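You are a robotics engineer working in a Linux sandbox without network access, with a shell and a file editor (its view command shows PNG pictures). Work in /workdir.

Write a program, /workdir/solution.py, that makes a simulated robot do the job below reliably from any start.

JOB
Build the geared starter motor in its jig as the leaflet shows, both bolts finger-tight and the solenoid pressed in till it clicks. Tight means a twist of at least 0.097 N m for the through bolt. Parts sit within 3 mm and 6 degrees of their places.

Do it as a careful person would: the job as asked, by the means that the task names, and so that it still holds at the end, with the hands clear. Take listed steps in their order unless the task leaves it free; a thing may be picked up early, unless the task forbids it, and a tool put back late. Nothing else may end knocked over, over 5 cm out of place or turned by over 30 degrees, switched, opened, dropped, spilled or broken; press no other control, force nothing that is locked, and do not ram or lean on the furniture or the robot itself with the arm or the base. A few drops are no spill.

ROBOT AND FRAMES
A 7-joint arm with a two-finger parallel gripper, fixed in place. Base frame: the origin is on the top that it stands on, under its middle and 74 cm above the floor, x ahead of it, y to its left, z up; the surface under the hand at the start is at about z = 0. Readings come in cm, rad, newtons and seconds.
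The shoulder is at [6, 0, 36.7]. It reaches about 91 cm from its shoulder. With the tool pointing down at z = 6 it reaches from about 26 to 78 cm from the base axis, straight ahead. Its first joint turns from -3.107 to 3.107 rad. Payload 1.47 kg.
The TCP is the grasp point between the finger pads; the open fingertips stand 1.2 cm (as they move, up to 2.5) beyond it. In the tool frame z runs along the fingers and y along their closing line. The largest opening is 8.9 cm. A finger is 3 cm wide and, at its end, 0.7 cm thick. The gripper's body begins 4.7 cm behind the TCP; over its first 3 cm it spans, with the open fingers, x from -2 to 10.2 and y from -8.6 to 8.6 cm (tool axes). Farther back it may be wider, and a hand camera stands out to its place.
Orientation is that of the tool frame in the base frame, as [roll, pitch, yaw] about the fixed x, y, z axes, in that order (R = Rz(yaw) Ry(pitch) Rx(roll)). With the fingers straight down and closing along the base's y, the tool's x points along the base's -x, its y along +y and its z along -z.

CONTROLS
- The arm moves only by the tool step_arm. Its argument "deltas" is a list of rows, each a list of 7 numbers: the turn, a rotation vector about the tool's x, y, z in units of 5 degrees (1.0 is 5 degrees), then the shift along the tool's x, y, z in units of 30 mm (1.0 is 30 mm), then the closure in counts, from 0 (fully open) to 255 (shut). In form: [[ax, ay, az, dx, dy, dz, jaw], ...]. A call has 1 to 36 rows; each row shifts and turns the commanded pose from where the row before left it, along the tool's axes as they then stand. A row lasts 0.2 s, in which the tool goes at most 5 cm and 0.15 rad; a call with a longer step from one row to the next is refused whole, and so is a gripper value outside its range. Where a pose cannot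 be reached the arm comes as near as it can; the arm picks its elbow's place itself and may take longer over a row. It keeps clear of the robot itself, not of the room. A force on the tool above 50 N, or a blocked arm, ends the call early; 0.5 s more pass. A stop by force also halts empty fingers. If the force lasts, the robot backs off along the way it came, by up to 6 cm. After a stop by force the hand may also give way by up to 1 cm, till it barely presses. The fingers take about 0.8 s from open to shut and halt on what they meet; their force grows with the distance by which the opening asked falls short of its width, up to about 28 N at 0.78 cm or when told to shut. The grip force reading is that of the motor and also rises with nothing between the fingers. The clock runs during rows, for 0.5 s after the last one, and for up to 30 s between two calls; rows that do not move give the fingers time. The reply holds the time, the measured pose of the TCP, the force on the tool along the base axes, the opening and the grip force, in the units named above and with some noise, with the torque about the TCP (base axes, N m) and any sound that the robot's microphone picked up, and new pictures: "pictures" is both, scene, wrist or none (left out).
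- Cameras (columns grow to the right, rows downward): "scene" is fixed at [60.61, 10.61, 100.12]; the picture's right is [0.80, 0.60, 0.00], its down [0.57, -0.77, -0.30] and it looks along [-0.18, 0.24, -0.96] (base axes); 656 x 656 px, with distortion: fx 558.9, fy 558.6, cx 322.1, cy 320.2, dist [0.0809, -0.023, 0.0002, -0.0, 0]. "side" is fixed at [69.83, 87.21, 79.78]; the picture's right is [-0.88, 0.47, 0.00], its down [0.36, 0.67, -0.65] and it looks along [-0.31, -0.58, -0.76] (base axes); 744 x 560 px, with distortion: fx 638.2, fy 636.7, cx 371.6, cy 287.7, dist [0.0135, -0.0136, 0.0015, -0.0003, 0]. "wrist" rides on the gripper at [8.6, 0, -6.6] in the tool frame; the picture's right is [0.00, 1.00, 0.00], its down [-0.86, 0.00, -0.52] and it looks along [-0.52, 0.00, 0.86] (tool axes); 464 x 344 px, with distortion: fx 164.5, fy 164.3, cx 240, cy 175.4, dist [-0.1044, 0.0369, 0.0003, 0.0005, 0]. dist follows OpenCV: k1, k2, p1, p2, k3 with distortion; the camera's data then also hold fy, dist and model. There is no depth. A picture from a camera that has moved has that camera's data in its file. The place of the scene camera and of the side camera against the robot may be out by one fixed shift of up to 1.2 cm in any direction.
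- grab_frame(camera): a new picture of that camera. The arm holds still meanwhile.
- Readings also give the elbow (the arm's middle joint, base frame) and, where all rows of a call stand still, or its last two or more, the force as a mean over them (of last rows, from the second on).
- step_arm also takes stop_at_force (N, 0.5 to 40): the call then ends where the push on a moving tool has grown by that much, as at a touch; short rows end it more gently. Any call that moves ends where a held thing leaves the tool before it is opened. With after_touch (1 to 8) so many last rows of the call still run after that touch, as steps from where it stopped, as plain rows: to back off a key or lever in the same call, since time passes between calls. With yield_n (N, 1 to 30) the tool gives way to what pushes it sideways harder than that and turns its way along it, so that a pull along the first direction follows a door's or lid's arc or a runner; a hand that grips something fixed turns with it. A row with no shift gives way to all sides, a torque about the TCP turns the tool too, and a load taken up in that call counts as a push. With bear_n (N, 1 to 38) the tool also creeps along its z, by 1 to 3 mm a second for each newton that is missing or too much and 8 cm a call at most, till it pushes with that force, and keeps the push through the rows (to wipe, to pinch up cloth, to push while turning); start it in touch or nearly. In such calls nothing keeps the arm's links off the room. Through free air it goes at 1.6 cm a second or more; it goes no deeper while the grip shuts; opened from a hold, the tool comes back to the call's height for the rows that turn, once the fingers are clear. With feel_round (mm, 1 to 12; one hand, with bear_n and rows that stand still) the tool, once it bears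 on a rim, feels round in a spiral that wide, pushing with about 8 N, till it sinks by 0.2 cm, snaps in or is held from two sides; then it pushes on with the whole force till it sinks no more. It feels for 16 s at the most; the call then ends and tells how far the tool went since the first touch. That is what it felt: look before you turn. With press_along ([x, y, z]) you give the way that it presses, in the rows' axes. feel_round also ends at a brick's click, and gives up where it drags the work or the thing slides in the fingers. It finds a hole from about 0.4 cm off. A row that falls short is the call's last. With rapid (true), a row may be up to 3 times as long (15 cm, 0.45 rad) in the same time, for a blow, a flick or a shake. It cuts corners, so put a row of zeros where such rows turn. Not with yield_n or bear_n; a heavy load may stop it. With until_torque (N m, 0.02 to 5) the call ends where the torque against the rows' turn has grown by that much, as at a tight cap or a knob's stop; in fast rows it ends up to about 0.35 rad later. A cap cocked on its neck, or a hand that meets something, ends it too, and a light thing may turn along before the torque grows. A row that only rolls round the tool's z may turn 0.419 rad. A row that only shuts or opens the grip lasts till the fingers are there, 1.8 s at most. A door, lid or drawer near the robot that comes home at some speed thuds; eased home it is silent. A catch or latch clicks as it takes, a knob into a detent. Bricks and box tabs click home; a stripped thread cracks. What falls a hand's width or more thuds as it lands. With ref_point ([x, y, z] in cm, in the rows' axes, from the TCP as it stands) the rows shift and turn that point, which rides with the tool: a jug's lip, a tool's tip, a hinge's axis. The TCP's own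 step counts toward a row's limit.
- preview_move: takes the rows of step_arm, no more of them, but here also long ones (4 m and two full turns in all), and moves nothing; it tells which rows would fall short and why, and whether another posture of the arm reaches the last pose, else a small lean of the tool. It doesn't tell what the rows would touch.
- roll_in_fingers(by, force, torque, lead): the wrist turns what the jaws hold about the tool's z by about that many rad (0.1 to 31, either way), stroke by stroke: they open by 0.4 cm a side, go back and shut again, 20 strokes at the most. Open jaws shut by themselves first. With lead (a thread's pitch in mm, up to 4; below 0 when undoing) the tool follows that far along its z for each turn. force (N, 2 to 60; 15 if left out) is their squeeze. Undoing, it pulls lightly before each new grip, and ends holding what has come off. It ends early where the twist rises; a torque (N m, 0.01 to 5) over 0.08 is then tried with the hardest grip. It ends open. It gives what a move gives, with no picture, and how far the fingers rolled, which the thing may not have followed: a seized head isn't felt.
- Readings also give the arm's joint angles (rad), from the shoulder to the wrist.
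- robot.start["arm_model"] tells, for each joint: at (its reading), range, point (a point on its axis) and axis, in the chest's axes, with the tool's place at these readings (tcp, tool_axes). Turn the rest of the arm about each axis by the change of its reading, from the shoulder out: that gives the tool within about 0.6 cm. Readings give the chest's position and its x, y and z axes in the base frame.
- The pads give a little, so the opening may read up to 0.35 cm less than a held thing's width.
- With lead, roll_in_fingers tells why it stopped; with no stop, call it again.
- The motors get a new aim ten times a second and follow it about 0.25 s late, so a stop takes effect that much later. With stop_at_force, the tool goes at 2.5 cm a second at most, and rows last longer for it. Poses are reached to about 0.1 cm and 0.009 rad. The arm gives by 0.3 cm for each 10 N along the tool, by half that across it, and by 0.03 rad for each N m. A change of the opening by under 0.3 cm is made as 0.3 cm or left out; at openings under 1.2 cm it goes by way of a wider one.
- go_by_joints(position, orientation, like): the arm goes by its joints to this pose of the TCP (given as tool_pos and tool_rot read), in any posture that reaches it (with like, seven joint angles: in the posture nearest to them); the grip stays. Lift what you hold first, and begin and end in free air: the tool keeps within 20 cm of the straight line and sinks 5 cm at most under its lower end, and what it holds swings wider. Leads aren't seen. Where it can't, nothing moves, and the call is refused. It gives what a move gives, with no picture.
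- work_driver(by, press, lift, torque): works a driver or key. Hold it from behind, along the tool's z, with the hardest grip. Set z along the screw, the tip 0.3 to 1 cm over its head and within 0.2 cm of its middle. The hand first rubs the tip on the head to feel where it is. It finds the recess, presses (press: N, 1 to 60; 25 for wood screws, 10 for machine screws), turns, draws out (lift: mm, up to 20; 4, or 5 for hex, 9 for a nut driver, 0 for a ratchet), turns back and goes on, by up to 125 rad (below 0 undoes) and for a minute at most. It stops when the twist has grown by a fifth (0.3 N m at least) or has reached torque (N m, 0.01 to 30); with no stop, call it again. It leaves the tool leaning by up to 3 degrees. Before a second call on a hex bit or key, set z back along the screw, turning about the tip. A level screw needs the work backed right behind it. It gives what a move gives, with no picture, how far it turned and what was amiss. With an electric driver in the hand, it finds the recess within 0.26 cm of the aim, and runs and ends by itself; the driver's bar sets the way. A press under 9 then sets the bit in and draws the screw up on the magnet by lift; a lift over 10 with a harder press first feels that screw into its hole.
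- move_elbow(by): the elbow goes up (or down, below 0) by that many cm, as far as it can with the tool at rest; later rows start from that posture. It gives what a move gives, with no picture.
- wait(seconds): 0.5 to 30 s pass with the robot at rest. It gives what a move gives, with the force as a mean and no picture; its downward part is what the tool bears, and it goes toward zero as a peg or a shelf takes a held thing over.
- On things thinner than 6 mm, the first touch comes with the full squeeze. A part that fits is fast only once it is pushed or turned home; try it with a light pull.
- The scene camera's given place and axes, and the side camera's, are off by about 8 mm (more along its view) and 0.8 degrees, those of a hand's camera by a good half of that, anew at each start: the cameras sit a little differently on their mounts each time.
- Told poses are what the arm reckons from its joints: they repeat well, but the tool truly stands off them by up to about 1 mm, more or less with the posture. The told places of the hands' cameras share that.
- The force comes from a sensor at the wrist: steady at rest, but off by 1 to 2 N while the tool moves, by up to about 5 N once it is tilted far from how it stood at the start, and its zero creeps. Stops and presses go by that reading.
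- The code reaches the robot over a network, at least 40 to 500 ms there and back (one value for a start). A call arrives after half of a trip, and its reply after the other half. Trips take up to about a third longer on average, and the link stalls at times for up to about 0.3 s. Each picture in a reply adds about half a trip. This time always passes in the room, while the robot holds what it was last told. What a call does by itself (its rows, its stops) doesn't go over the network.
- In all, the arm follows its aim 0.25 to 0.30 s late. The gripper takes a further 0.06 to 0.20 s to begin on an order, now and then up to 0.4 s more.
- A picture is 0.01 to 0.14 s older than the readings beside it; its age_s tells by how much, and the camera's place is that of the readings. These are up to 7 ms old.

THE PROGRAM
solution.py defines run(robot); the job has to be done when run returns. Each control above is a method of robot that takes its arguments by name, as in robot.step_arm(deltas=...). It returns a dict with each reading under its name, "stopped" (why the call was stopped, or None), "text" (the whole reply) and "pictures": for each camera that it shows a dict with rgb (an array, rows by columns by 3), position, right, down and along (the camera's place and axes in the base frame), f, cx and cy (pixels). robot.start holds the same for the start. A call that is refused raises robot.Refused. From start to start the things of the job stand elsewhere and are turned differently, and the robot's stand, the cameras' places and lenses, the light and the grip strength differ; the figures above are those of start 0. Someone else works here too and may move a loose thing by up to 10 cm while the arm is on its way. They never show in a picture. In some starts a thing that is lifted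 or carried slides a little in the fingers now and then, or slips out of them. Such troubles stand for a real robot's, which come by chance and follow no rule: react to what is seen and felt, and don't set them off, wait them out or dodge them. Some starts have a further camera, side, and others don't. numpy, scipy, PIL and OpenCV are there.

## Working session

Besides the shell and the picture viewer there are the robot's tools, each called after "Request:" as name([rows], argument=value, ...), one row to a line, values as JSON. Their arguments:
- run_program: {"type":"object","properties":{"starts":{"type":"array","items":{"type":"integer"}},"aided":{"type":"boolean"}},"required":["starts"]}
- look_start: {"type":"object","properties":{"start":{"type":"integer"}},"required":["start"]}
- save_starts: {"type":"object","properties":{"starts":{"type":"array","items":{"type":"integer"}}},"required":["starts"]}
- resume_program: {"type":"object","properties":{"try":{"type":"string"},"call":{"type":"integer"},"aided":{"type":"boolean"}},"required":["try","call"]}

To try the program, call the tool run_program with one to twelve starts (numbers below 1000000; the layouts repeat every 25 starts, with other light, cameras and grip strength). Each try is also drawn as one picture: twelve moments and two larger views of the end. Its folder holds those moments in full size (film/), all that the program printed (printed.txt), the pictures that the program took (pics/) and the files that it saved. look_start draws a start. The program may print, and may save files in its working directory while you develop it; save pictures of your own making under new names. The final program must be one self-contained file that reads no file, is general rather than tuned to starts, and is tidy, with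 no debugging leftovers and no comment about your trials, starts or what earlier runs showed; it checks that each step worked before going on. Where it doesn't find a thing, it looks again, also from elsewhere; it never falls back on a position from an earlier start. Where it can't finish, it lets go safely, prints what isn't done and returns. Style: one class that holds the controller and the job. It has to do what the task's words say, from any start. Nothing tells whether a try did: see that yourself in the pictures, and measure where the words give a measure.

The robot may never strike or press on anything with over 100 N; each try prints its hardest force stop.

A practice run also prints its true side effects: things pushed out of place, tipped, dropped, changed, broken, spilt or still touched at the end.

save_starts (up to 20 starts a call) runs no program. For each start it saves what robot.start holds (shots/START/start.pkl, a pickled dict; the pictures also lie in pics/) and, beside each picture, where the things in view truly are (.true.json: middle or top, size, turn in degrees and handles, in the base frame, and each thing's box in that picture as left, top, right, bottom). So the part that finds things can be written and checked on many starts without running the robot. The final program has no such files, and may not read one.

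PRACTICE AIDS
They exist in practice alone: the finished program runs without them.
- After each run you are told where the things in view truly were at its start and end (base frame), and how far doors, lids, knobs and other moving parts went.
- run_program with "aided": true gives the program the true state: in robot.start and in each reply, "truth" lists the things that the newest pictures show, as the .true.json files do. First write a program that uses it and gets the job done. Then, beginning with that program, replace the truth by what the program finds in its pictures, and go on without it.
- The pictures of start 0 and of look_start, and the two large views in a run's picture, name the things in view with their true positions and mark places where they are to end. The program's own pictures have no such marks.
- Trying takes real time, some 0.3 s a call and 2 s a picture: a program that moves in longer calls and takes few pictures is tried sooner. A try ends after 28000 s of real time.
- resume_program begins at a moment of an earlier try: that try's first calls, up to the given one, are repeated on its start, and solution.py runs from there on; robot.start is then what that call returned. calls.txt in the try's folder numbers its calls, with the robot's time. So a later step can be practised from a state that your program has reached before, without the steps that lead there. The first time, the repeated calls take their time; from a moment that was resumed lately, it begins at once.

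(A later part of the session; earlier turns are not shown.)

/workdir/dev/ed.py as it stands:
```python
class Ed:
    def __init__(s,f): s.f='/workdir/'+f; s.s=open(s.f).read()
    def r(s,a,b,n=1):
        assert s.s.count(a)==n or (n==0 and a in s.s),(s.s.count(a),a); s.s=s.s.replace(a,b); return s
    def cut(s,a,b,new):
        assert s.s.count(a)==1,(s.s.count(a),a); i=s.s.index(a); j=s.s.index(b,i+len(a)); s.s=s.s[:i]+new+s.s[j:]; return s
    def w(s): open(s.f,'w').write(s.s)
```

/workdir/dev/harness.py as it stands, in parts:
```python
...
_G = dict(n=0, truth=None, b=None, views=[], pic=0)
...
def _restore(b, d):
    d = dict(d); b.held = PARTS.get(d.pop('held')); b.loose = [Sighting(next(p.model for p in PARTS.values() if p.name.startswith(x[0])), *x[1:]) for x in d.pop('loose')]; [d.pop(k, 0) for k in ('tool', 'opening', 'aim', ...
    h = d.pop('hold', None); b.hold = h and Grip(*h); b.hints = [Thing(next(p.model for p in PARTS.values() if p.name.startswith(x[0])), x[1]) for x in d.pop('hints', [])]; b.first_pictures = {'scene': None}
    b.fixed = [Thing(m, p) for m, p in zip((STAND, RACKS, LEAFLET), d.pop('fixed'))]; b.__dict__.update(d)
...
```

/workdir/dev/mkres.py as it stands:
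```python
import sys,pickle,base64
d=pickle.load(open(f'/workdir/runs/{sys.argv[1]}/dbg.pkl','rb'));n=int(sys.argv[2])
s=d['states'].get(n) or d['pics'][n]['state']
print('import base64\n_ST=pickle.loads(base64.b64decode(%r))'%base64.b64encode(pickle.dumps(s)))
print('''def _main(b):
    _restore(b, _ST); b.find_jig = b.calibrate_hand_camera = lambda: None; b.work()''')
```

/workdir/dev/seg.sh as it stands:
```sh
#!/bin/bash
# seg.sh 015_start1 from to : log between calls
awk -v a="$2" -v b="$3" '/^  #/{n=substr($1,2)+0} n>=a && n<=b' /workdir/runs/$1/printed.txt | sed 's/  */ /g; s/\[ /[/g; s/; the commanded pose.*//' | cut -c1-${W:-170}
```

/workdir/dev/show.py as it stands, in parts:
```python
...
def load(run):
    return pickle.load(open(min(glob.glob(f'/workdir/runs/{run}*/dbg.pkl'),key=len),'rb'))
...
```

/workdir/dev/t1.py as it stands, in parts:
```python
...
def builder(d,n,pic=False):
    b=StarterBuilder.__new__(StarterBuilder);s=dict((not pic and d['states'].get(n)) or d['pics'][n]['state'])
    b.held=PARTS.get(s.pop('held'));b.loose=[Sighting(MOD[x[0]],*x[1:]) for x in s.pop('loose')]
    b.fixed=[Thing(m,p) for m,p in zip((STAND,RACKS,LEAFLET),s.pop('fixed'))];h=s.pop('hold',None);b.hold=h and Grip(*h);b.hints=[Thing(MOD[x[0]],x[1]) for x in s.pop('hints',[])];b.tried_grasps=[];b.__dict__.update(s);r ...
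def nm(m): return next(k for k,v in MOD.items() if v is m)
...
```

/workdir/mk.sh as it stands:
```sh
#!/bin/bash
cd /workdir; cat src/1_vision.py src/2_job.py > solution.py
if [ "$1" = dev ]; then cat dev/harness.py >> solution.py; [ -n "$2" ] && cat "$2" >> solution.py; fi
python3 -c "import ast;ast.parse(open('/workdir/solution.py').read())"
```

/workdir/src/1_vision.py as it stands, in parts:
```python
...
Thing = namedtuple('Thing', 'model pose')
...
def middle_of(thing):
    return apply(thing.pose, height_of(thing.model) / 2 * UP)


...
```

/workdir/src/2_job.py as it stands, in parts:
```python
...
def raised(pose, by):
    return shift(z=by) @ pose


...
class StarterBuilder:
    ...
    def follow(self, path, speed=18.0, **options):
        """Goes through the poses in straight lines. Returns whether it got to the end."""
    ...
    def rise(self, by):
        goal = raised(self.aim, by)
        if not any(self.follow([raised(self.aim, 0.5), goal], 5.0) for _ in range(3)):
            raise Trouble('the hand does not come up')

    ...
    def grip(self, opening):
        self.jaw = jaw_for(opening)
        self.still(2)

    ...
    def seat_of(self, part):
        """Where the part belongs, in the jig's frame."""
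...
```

Request:
resume_program(try="025_start45", call=201, aided=true)

```text
start 45: the program crashed; ended at 1037 s after 188 calls; force stops 0; side effects: none; picture: runs/026_start45/film.png
truly, at the start (base frame, cm): drive shaft middle [41.4, -18.2, 3.5], turned -38.0 degrees; planet gear middle [34.4, -9.1, 0.5], turned 155.0 degrees; planet gear middle [74.4, -16.7, 0.5], turned -92.0 degrees; planet gear middle [73.6, -7.2, 0.5], turned -87.0 degrees; ring gear middle [60.2, -20.1, 1.2], turned 3.0 degrees; gear shield middle [68.4, -13.8, 0.7], turned 16.0 degrees; armature middle [30.9, -3.0, 7.6], turned 135.0 degrees; field casing middle [72.2, -37.3, 4.1], turned -26.0 degrees; brush plate middle [59.4, 4.6, 0.7], turned -45.0 degrees; end cover middle [78.5, -26.4, 1.6], turned 156.0 degrees; through bolt middle [30.9, 10.4, 6.3], turned 135.0 degrees; through bolt middle [26.4, 5.9, 6.3], turned 135.0 degrees; solenoid middle [41.9, 8.0, 7.9], turned 135.0 degrees
truly, at the end (base frame, cm): drive shaft middle [46.7, -11.3, 4.5], turned 136.0 degrees; planet gear middle [48.0, -11.6, 7.5], turned -24.0 degrees; planet gear middle [45.8, -12.3, 7.5], turned -121.0 degrees; planet gear middle [46.4, -10.0, 7.5], turned -162.0 degrees; ring gear middle [46.6, -11.3, 7.2], turned 18.0 degrees; gear shield middle [46.6, -11.3, 8.8], turned 16.0 degrees; armature middle [46.5, -11.2, 11.9], turned 124.0 degrees; field casing middle [46.6, -11.3, 10.1], turned -11.0 degrees; brush plate middle [46.5, -11.1, 14.9], turned -126.0 degrees; end cover middle [44.4, -12.5, 15.8], turned 163.0 degrees; through bolt middle [30.9, 10.3, 6.3], turned 135.0 degrees; through bolt middle [41.9, -10.4, 11.3], turned 141.0 degrees; solenoid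 middle [41.9, 8.0, 7.9], turned 135.0 degrees; scrap tray middle [1.8, 31.5, 1.8], turned 135.0 degrees
2 w 8.89 0.1 e 61
  #173 t986.6 step delt=19 p [51.2, 0.42, 14.07] F [-0.8, -0.9, -1.0] Tz -0.02 w 8.89 0.1 e 62
  #174 t987.5 step delt=1 pict=wrist p [51.2, 0.41, 14.07] F [-0.8, -0.8, -0.8] Tz -0.02 w 8.89 0.1 e 62
  #175 t990.6 step delt=11 p [49.5, 0.32, 12.71] F [-0.6, -0.2, -1.0] Tz 0.02 w 8.89 0.1 e 63
  #176 t993.2 step delt=10 p [47.98, 0.34, 11.46] F [-0.7, -0.4, -0.7] Tz 0.02 w 8.89 0.1 e 63
  #177 t994.1 step delt=1 pict=wrist p [47.98, 0.34, 11.45] F [-0.7, -0.5, -0.7] Tz 0.02 w 8.89 0.0 e 63
!! INSPECT 177 False [ 7. -9.  1.] (array([ 0.8,  2.4, 15.8]), 35)
  #178 t1013.5 step delt=15 p [24.69, 10.68, 16.05] F [-0.5, -0.6, -0.9] Tz 0.01 w 8.89 0.0 e 62
  #179 t1014.3 step delt=1 pict=wrist p [24.68, 10.67, 16.03] F [-0.7, -0.6, -0.8] Tz 0.01 w 8.89 0.1 e 62
  #180 t1017.9 step delt=13 p [46.66, 32.68, 15.92] F [-0.9, -0.6, -0.8] Tz 0.01 w 8.89 0.0 e 60
  #181 t1018.7 step delt=1 pict=wrist p [46.64, 32.67, 15.94] F [-0.8, -0.5, -0.7] Tz 0.01 w 8.89 0.1 e 60
  #182 t1022.5 step delt=14 p [14.75, 31.67, 15.74] F [-0.8, -0.4, -0.8] Tz 0.03 w 8.89 0.1 e 66
  #183 t1026.6 step delt=13 p [1.47, 14.46, 15.5] F [-0.7, -0.4, -0.8] Tz 0.04 w 8.89 0.1 e 62
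  #184 t1027.5 step delt=1 pict=wrist p [1.47, 14.49, 15.5] F [-0.8, -0.4, -0.8] Tz 0.04 w 8.89 0.0 e 62
  #185 t1031.5 step delt=15 p [24.69, 32.7, 16.05] F [-0.8, -0.5, -0.5] Tz 0.01 w 8.89 0.1 e 66
  #186 t1032.3 step delt=1 pict=wrist p [24.65, 32.69, 16.04] F [-0.8, -0.4, -0.6] Tz 0.01 w 8.89 0.0 e 66
The end cover is not to be seen.
== recover  after call 186
  #187 t1034.2 step delt=5 p [24.61, 32.65, 20.01] F [-0.7, -0.3, -0.6] Tz 0.0 w 8.89 0.0 e 66
  #188 t1037.1 step delt=11 p [24.61, 32.65, 30.01] F [-0.6, -0.4, -0.8] Tz 0.0 w 8.89 0.0 e 66
Stopped, as the end cover could not be put in. Not done: the end cover is not in its place; the through bolt 2 is not in its place; the solenoid is not in its place; the bolts are not tight; the solenoid is not pressed in.
Traceback (most recent call last):
  File "solution.py", line 2132, in run
    pickle.dump(dict(pics=_PICS, fits=_G['views'], states=_STATES), open('dbg.pkl', 'wb'))
    ~~~~~~~~~~~^^^^^^^^^^^^^^^^^^^^^^^^^^^^^^^^^^^^^^^^^^^^^^^^^^^^^^^^^^^^^^^^^^^^^^^^^^^
AttributeError: Can't get local object '_main.<locals>.<lambda>'
```

```bash
cd /workdir && W=200 dev/seg.sh 026_start45 9 42 | grep -v "fit jig\|LOOSE" | sed 's/ Tz [-0-9.]*//' | cut -c1-170; sed -i 's/b.find_jig = b.calibrate_hand_camera = lambda: None/StarterBuilder.find_jig = StarterBuilder.calibrate_hand_camera = lambda s: None/' dev/mkres.py
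```

```text
 #9 t460.6 step delt=19 p [49.53, -14.05, 32.85] F [-0.4, -0.3, -0.5] w 1.2 28.1 e 66
 #10 t461.5 step delt=1 pict=wrist p [49.5, -14.03, 32.84] F [-0.3, -0.3, -0.5] w 1.2 27.7 e 66
 in hand [-0. -0.03 -14.25 0.04 -0.07 60. ]
 fit end cover 0.45 [46.39 -11.5 14.83 0.57 -0.11 137.26] d [-0.24 -0.17 0.29] truth [45.8, -11.4, 16.9] foot 13.6 yaw 131.0 tilt 19
 SEEN end cover [0.05 0.29 14.79 -0.48 -0.33 2.09] 0.45
!! TROUBLE in place 10 : the end cover has moved
Trying again, as the end cover has moved.
== recover after call 10
 #11 t463.0 step delt=3 p [49.54, -13.98, 33.81] F [-0.4, -0.2, -0.5] w 1.2 27.4 e 66
== put_back through bolt 2 after call 11
 #12 t467.5 step delt=18 p [30.77, 10.45, 21.18] F [-0.7, -0.4, -0.7] w 1.2 27.5 e 64
 #13 t475.6 step delt=36 stop=8 p [30.84, 10.42, 14.22] F [-0.3, -0.7, 0.4] w 1.2 28.3 e 66 stopped in row 36
 GAP -0.03 off [0.08 -0.03]
 #14 t476.9 step delt=2 p [30.84, 10.43, 14.21] F [-0.5, -0.4, -0.1] w 2.0 0.1 e 66
 #15 t478.4 step delt=4 p [30.75, 10.4, 17.14] F [-0.5, -0.3, -0.4] w 2.0 0.0 e 66
 #16 t479.9 step delt=4 p [30.76, 10.44, 19.99] F [-0.4, -0.4, -0.4] w 2.0 0.0 e 65
== search end cover after call 16
 #17 t483.7 step delt=15 p [29.31, -6.37, 37.94] F [-0.4, -0.3, -0.3] w 2.0 0.1 e 60
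 #18 grab_frame {'camera': 'scene'}
 #19 t488.9 step delt=10 p [15.47, -22.13, 38.07] F [-0.3, -0.6, -0.2] w 2.0 0.0 e 56
 #20 t489.9 move by=30 p [15.5, -22.11, 38.06] F [-0.2, -0.5, -0.2] w 2.0 0.1 e 56 out of reach, approached as far as the arm can: row 1
 #21 grab_frame {'camera': 'scene'}
 #22 t496.2 step delt=17 p [25.46, 14.13, 37.97] F [-0.2, -0.5, -0.1] w 2.0 0.1 e 60
 #23 grab_frame {'camera': 'scene'}
 #24 t501.5 step delt=10 p [24.6, 10.6, 15.97] F [-0.3, -0.4, -0.2] w 8.89 0.1 e 64
 #25 t502.4 step delt=1 pict=wrist p [24.62, 10.62, 15.99] F [-0.3, -0.5, -0.2] w 8.89 0.1 e 64
 #26 t505.4 step delt=10 p [46.65, 10.66, 15.93] F [-0.6, -0.4, -0.3] w 8.89 0.1 e 65
 #27 t506.3 step delt=1 pict=wrist p [46.63, 10.67, 15.94] F [-0.7, -0.4, -0.2] w 8.89 0.0 e 65
 #28 t509.5 step delt=11 p [49.22, 5.79, 14.97] F [-0.6, -0.5, -0.3] w 8.89 0.0 e 63
 #29 t512.4 step delt=11 p [51.13, 0.34, 13.97] F [-0.6, -0.6, -0.3] w 8.89 0.0 e 61
 #30 t513.3 step delt=1 pict=wrist p [51.14, 0.34, 13.98] F [-0.6, -0.5, -0.4] w 8.89 0.2 e 61
 #31 t518.0 step delt=19 p [51.12, 0.35, 13.89] F [-0.5, -0.7, -0.5] w 8.89 0.0 e 62
 #32 t518.9 step delt=1 pict=wrist p [51.13, 0.35, 13.9] F [-0.5, -0.6, -0.6] w 8.89 0.1 e 62
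 #33 t521.9 step delt=11 p [49.45, 0.32, 12.58] F [-0.5, -0.6, -0.4] w 8.89 0.1 e 63
 #34 t524.6 step delt=10 p [47.89, 0.31, 11.44] F [-0.5, -0.4, -0.4] w 8.89 0.0 e 64
 #35 t525.5 step delt=1 pict=wrist p [47.89, 0.3, 11.43] F [-0.6, -0.4, -0.4] w 8.89 0.0 e 64
!! INSPECT 35 False [7. -9. 1.] (array([0.5, 0.6, 16.9]), 19)
 #36 t545.4 step delt=14 p [38.11, -9.41, 21.56] F [-0.3, -0.8, -0.2] w 8.89 0.0 e 67
 #37 t548.5 step delt=12 p [28.02, -13.42, 15.41] F [-0.1, -0.6, -0.2] w 8.89 0.1 e 66
 #38 t549.4 step delt=1 pict=wrist p [28.04, -13.42, 15.41] F [-0.1, -0.6, -0.3] w 8.89 0.1 e 66
 #39 t552.8 step delt=12 p [36.62, 9.17, 15.98] F [-0.3, -0.6, -0.1] w 8.89 0.0 e 66
 #40 t555.6 step delt=11 p [24.59, 32.6, 16.02] F [0.0, -0.5, -0.2] w 8.89 0.1 e 66
 #41 t556.5 step delt=1 pict=wrist p [24.61, 32.58, 16.01] F [-0.1, -0.7, -0.2] w 8.89 0.0 e 66
 #42 t561.7 step delt=21 p [39.32, -9.32, 13.99] F [-0.2, -0.2, 0.0] w 8.89 0.1 e 66
```

```bash
cd /workdir; grep -n "hints" src/2_job.py | cut -c1-150; PYTHONPATH=dev python - <<'E'
from ed import Ed
Ed('src/2_job.py').r('''    def look(self):
''','''    def hint_at(self, shape, *poses):
        """Notes where a part of that kind, whose place is not known, may be."""
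        self.hints = [hint for hint in self.hints if hint.model is not shape]
        self.hints += [Thing(shape, pose) for pose in poses]

    def look(self):
''').r('''            self.loose += found
            self.hints += [] if found else [thing]
''','''            self.loose += found
            if not found:
                self.hint_at(*thing)
''').r('''                    self.hints = []
''','''                    self.hint_at(part.model)
''').r('''        guesses = [pose for pose in (self.jig @ seat, *(hint.pose for hint in self.hints))
                   if np.linalg.norm(middle_of(Thing(part.model, pose)) - point) < 7]
''','''        guesses = [hint.pose for hint in (Thing(part.model, self.jig @ seat), *self.hints)
                   if hint.model is part.model and np.linalg.norm(middle_of(hint) - point) < 7]
''').r('''        self.held, self.hints = None, [thing]
''','''        self.held = None
        self.hint_at(*thing)
''').r('''self.hold.usual else None)
        self.hints = []
''','''self.hold.usual else None)
        self.hint_at(part.model)
''').r('''            self.hints = [Thing(part.model, pose) for pose in (self.taken_from, self.jig @ self.seat_of(part))]
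''','''            self.hint_at(part.model, self.taken_from, self.jig @ self.seat_of(part))
''').w()
E
python dev/mkres.py 025_start45 201 > dev/x_res.py; ./mk.sh dev dev/x_res.py; cat /tmp/ins.txt | cut -c1-150
```

```text
246:        self.hints = []
301:        movers, things = self.movers(), self.things('held') + self.hints
389:        hand, things, outward = hand_model(WIDEST), self.things() + self.hints, azimuth(point)
560:            self.hints += [] if found else [thing]
633:        hints = [middle_of(hint) for hint in self.hints if hint.model is part.model]
634:        yield from (point for point in hints if np.linalg.norm((point - self.tool[:3, 3])[:2]) < 7)
645:            yield from new[:1] + hints + old[:1] + new[1:] + old[1:]
658:                    self.hints = []
685:        guesses = [pose for pose in (self.jig @ seat, *(hint.pose for hint in self.hints))
846:        self.hints.append(Thing(*seen[:2]))
1014:        self.held, self.hints = None, [thing]
1052:        self.hints = []
1068:        self.hints.append(Thing(part.model, self.jig @ self.built.pop(part.name)))
1127:            self.hints = [Thing(part.model, pose) for pose in (self.taken_from, self.jig @ self.seat_of(part))]
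multiprocessing.pool.RemoteTraceback: 
"""
Traceback (most recent call last):
  File "/workdir/dev/t_ins2.py", line 19, in job
    if not b.inspect(P,point): return c[:4],t and 'none'
           ~~~~~~~~~^^^^^^^^^
  File "<string>", line 683, in inspect
AttributeError: 'StarterBuilder' object has no attribute 'reply'
"""

The above exception was the direct cause of the following exception:

Traceback (most recent call last):
  File "/workdir/dev/t_ins2.py", line 31, in <module>
    else: print(len(C),*[r for r in Pool(2).map(job,C,1) if r[1]],sep='\n')
                                    ~~~~~~~~~~~^^^^^^^^^
AttributeError: 'StarterBuilder' object has no attribute 'reply'
```

Request:
resume_program(try="025_start45", call=201, aided=true)

```text
start 45: the program ran to its end; ended at 1085 s after 140 calls; force stops 0; side effects: none; picture: runs/027_start45/film.png
truly, at the start (base frame, cm): drive shaft middle [41.4, -18.2, 3.5], turned -38.0 degrees; planet gear middle [34.4, -9.1, 0.5], turned 155.0 degrees; planet gear middle [74.4, -16.7, 0.5], turned -92.0 degrees; planet gear middle [73.6, -7.2, 0.5], turned -87.0 degrees; ring gear middle [60.2, -20.1, 1.2], turned 3.0 degrees; gear shield middle [68.4, -13.8, 0.7], turned 16.0 degrees; armature middle [30.9, -3.0, 7.6], turned 135.0 degrees; field casing middle [72.2, -37.3, 4.1], turned -26.0 degrees; brush plate middle [59.4, 4.6, 0.7], turned -45.0 degrees; end cover middle [78.5, -26.4, 1.6], turned 156.0 degrees; through bolt middle [30.9, 10.4, 6.3], turned 135.0 degrees; through bolt middle [26.4, 5.9, 6.3], turned 135.0 degrees; solenoid middle [41.9, 8.0, 7.9], turned 135.0 degrees
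truly, at the end (base frame, cm): armature middle [46.7, -11.4, 11.9], turned 124.0 degrees; field casing middle [46.7, -11.3, 10.1], turned -10.0 degrees; brush plate middle [46.7, -11.3, 14.8], turned -101.0 degrees; end cover middle [46.6, -11.3, 16.1], turned 135.0 degrees; through bolt middle [49.5, -14.2, 11.3], turned 29.0 degrees; through bolt middle [43.8, -8.5, 11.3], turned 99.0 degrees; solenoid middle [50.6, -7.4, 8.5], turned 135.0 degrees; leaflet middle [28.2, -29.0, 13.3], turned 136.0 degrees
```

```bash
cd /workdir; sed -i "s/b.tried_grasps=\[\];/b.tried_grasps=[];b.reply={'stopped':None};/" dev/t1.py; cd dev; export OMP_NUM_THREADS=1 OPENBLAS_NUM_THREADS=1; python - <<'E'
from t1 import *
for run,r in (('025_start45',range(165,203)),('027_start45',range(0,60))):
  d=load(run);last=None
  for n in sorted(d['pics']):
    x=[(t['name'][:5],t['centre'],t['tilt'],t['yaw']) for t in d['pics'][n]['truth'] if t['name'] in('end cover','brush plate')]
    if n in r and x!=last: print(n,x)
    last=x
E
cd ..; W=200 dev/seg.sh 027_start45 24 46 | grep -v "fit jig\|LOOSE" | sed 's/ Tz [-0-9.]*//' | cut -c1-150; cd dev;  (nohup python t_ins2.py 021,022,023,024,025 shaft planet ring shield arma casing brush cover solen > /tmp/ins.txt 2>&1 &)
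```

```text
173 [('brush', [46.7, -11.3, 14.9], 0, -135.0), ('end c', [46.7, -11.4, 20.4], 0, 135.0)]
178 [('brush', [46.7, -11.3, 14.9], 0, -135.0), ('end c', [46.7, -11.3, 16.1], 0, 135.0)]
194 [('brush', [46.7, -11.3, 14.9], 0, -101.0), ('end c', [45.8, -11.4, 16.9], 19, 131.0)]
2 [('brush', [46.7, -11.3, 14.9], 0, -101.0), ('end c', [45.8, -11.4, 16.9], 19, 131.0)]
32 [('brush', [46.7, -11.3, 14.9], 0, -101.0), ('end c', [45.9, -11.4, 16.9], 18, 132.0)]
38 [('brush', [46.7, -11.3, 14.9], 0, -101.0), ('end c', [46.6, -11.3, 16.1], 0, 135.0)]
 #24 t504.0 step delt=1 pict=wrist p [46.73, -11.21, 26.18] F [-0.3, -0.3, -0.3] w 8.89 0.1 e 66
!! INSPECT 24 at [0.5 0.6 16.8] tilt 18 err [0. 0. -0.1] 19
== pick end cover after call 24
 grasp 24 u lean 18 w 2.2 in True 0
 #25 t524.4 step delt=13 p [45.53, -11.52, 24.55] F [-0.5, -0.6, -0.4] w 3.85 0.0 e 66
 #26 t527.5 step delt=12 p [44.33, -11.86, 23.05] F [-0.3, -0.2, 0.0] w 3.85 0.0 e 66
 #27 t528.4 step delt=1 pict=wrist p [44.34, -11.86, 23.05] F [-0.4, -0.2, -0.1] w 3.85 0.0 e 66
 fit end cover 0.91 [46.35 -11.35 15.29 0.54 -18.38 -46.85] d [0.01 -0.01 0. ] truth [45.8, -11.4, 16.9] foot 13.6 yaw 131.0 tilt 19
 grasp 27 u lean 18 w 2.2 in True 0
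 #28 t530.6 step delt=1 p [44.34, -11.86, 23.05] F [-0.3, -0.2, -0.1] w 3.85 0.1 e 66
 #29 t532.7 step delt=7 stop=5 p [44.87, -11.36, 19.8] F [-0.2, -0.2, 0.0] w 3.85 0.1 e 66
 #30 t533.5 step delt=1 pict=wrist p [44.86, -11.37, 19.83] F [-0.3, -0.1, 0.0] w 3.85 0.0 e 66
 fit end cover 0.86 [46.36 -11.35 15.3 0.57 -18.38 -46.75] d [0.01 0. 0.01] truth [45.8, -11.4, 16.9] foot 13.6 yaw 131.0 tilt 19
 #31 t535.5 step delt=2 p [44.87, -11.37, 19.83] F [-0.2, -0.2, 0.1] w 2.21 27.9 e 66
 #32 t536.3 step delt=1 pict=wrist p [44.87, -11.37, 19.83] F [-0.2, -0.2, 0.1] w 2.21 27.7 e 66
 fit end cover 0.80 [46.39 -11.31 15.31 0.73 -18.26 -46.63] d [-0. 0.01 -0. ] truth [45.9, -11.4, 16.9] foot 13.6 yaw 132.0 tilt 18
 #33 t537.6 step delt=2 stop=15 p [44.84, -11.37, 20.06] F [-0.3, -0.1, -1.2] w 2.21 27.8 e 66
== place end cover after call 33
 #34 t542.1 step delt=19 stop=12 p [46.56, -11.3, 20.32] F [-0.5, -0.4, -1.6] w 2.21 28.0 e 66
 #35 t544.8 step delt=8 stop=8 p [46.58, -11.31, 19.2] F [-0.6, -0.4, 0.6] w 2.21 28.4 e 66 stopped in row 8
 GAP -0.08 off [-0. -0.02]
 #36 t546.1 step delt=2 p [46.58, -11.31, 19.19] F [-0.2, -0.5, 0.0] w 3.04 0.1 e 66
 #37 t547.6 step delt=4 p [46.55, -11.3, 22.16] F [-0.4, -0.6, -0.3] w 3.04 0.1 e 66
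 #38 t548.5 step delt=1 pict=wrist p [46.54, -11.3, 22.11] F [-0.4, -0.6, -0.2] w 3.04 0.1 e 66
 fit end cover 0.84 [46.52 -11.29 14.51 0.6 1.42 -45.05] d [-0.11 0.02 -0.02] truth [46.6, -11.3, 16.1] foot 14.5 yaw 135.0 tilt 0
 SEEN end cover [0.09 0.07 14.48 0.58 -1.43 179.84] 0.84
== search through bolt 2 after call 38
 #39 t551.4 step delt=9 p [29.2, -6.39, 38.0] F [-0.2, -0.5, -0.4] w 3.04 0.1 e 60
 #40 grab_frame {'camera': 'scene'}
 #41 t557.7 step delt=14 p [30.8, 10.36, 16.37] F [-0.4, -0.4, 0.0] w 8.84 0.0 e 64
 #42 t558.6 step delt=1 pict=wrist p [30.79, 10.36, 16.34] F [-0.4, -0.4, -0.1] w 8.84 0.0 e 64
 #43 t563.3 step delt=19 p [30.94, 10.38, 16.35] F [-0.4, -0.3, -0.1] w 8.84 0.1 e 66
 #44 t564.2 step delt=1 pict=wrist p [30.95, 10.38, 16.36] F [-0.4, -0.3, -0.2] w 8.84 0.1 e 66
 #45 t568.8 step delt=19 p [30.96, 10.33, 16.41] F [-0.3, -0.4, -0.3] w 8.84 0.1 e 66
 #46 t569.7 step delt=1 pict=wrist p [30.97, 10.33, 16.42] F [-0.3, -0.4, -0.3] w 8.84 0.0 e 66
!! INSPECT 46 at [26.4 -4.3 6.3] tilt 1 err [0. -0. 0.] 2
== pick through bolt 2 after call 46
 grasp 46 u lean -1 w 1.2 in True 0
```

```bash
cd /workdir; python dev/mkres.py 025_start45 188 > dev/x_res.py; cat >> dev/x_res.py <<'E'
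def _main(b):
    _restore(b, _ST)
    def rep():
        b.look(); print('TRUTH', round((b.tool @ b.in_hand)[2, 3], 2), b.reply['wrist_force'], [(t['name'][:5], t['centre'], t['tilt'], t['yaw']) for t in _G['truth'] if t['name'] in ('end cover', 'brush plate', 'through bolt') and t['centre'][2] > 8])
    rep()
    while (b.tool @ b.in_hand)[2, 3] > 6.2:
        b.follow([raised(b.aim, -0.5)], 1.1, stop_at_force=8); rep()
    b.grip(2.0); rep(); b.rise(1); rep(); b.rise(2); rep()
E
./mk.sh dev dev/x_res.py
```

```text
(no output)
```

Request:
resume_program(try="025_start45", call=190, aided=true)

```text
start 45: the program ran to its end; ended at 438 s after 21 calls; force stops 0; side effects: none; picture: runs/028_start45/film.png
truly, at the start (base frame, cm): drive shaft middle [41.4, -18.2, 3.5], turned -38.0 degrees; planet gear middle [34.4, -9.1, 0.5], turned 155.0 degrees; planet gear middle [74.4, -16.7, 0.5], turned -92.0 degrees; planet gear middle [73.6, -7.2, 0.5], turned -87.0 degrees; ring gear middle [60.2, -20.1, 1.2], turned 3.0 degrees; gear shield middle [68.4, -13.8, 0.7], turned 16.0 degrees; armature middle [30.9, -3.0, 7.6], turned 135.0 degrees; field casing middle [72.2, -37.3, 4.1], turned -26.0 degrees; brush plate middle [59.4, 4.6, 0.7], turned -45.0 degrees; end cover middle [78.5, -26.4, 1.6], turned 156.0 degrees; through bolt middle [30.9, 10.4, 6.3], turned 135.0 degrees; through bolt middle [26.4, 5.9, 6.3], turned 135.0 degrees; solenoid middle [41.9, 8.0, 7.9], turned 135.0 degrees
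truly, at the end (base frame, cm): drive shaft middle [46.7, -11.3, 4.5], turned 136.0 degrees; planet gear middle [48.0, -11.6, 7.5], turned -24.0 degrees; planet gear middle [45.8, -12.3, 7.5], turned -121.0 degrees; planet gear middle [46.4, -10.0, 7.5], turned -162.0 degrees; ring gear middle [46.7, -11.3, 7.2], turned 18.0 degrees; gear shield middle [46.7, -11.3, 8.8], turned 15.0 degrees; armature middle [46.7, -11.4, 11.9], turned 120.0 degrees; field casing middle [46.7, -11.3, 10.1], turned -10.0 degrees; brush plate middle [46.7, -11.4, 14.9], turned -135.0 degrees; end cover middle [46.7, -11.4, 16.1], turned 135.0 degrees; through bolt middle [30.9, 10.4, 6.3], turned 135.0 degrees; through bolt middle [43.8, -8.5, 11.9], turned 90.0 degrees; solenoid middle [41.9, 8.0, 7.9], turned 135.0 degrees; leaflet middle [28.2, -29.0, 13.3], turned 136.0 degrees
```

```bash
cd /workdir && cat /tmp/ins.txt | cut -c1-150 | tail -40; grep TRUTH runs/028_start45/printed.txt | cut -c1-200 | head -20; cat mk.sh; wc -l src/*
```

```text
TRUTH 9.65 [-0.4, -0.2, -0.4] [('brush', [46.7, -11.3, 14.9], 0, -135.0), ('end c', [46.6, -11.3, 16.1], 0, 135.0), ('throu', [43.8, -8.4, 15.9], 0, 90.0)]
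TRUTH 9.11 [-0.4, -0.2, -0.4] [('brush', [46.7, -11.3, 14.9], 0, -135.0), ('end c', [46.6, -11.3, 16.1], 0, 135.0), ('throu', [43.7, -8.4, 15.4], 0, 90.0)]
TRUTH 8.61 [-0.6, -0.2, -0.7] [('brush', [46.7, -11.3, 14.9], 0, -135.0), ('end c', [46.6, -11.3, 16.1], 0, 135.0), ('throu', [43.8, -8.4, 14.9], 0, 90.0)]
TRUTH 8.07 [-0.5, -0.2, -0.5] [('brush', [46.7, -11.3, 14.9], 0, -135.0), ('end c', [46.6, -11.3, 16.1], 0, 135.0), ('throu', [43.8, -8.4, 14.4], 0, 90.0)]
TRUTH 7.56 [-0.4, -0.4, -0.4] [('brush', [46.7, -11.3, 14.9], 0, -135.0), ('end c', [46.6, -11.3, 16.1], 0, 135.0), ('throu', [43.8, -8.4, 13.8], 0, 90.0)]
TRUTH 7.07 [-0.5, -0.1, -0.6] [('brush', [46.7, -11.3, 14.9], 0, -135.0), ('end c', [46.6, -11.3, 16.1], 0, 135.0), ('throu', [43.8, -8.4, 13.4], 0, 90.0)]
TRUTH 6.56 [-0.6, -0.3, -0.5] [('brush', [46.7, -11.3, 14.9], 0, -135.0), ('end c', [46.6, -11.3, 16.1], 0, 135.0), ('throu', [43.8, -8.4, 12.9], 0, 90.0)]
TRUTH 6.06 [-0.5, -0.1, -0.5] [('brush', [46.7, -11.3, 14.9], 0, -135.0), ('end c', [46.6, -11.3, 16.1], 0, 135.0), ('throu', [43.8, -8.4, 12.3], 0, 90.0)]
TRUTH 6.05 [-0.5, -0.1, -0.2] [('brush', [46.7, -11.4, 14.9], 0, -135.0), ('end c', [46.7, -11.4, 16.1], 0, 135.0), ('throu', [43.8, -8.5, 11.9], 0, 90.0)]
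TRUTH 7.02 [-0.7, -0.2, -0.4] [('brush', [46.7, -11.4, 14.9], 0, -135.0), ('end c', [46.7, -11.4, 16.1], 0, 135.0), ('throu', [43.8, -8.5, 11.9], 0, 90.0)]
TRUTH 9.07 [-0.7, -0.4, -0.4] [('brush', [46.7, -11.4, 14.9], 0, -135.0), ('end c', [46.7, -11.4, 16.1], 0, 135.0), ('throu', [43.8, -8.5, 11.9], 0, 90.0)]
#!/bin/bash
cd /workdir; cat src/1_vision.py src/2_job.py > solution.py
if [ "$1" = dev ]; then cat dev/harness.py >> solution.py; [ -n "$2" ] && cat "$2" >> solution.py; fi
python3 -c "import ast;ast.parse(open('/workdir/solution.py').read())"
  728 src/1_vision.py
 1289 src/2_job.py
 2017 total
```

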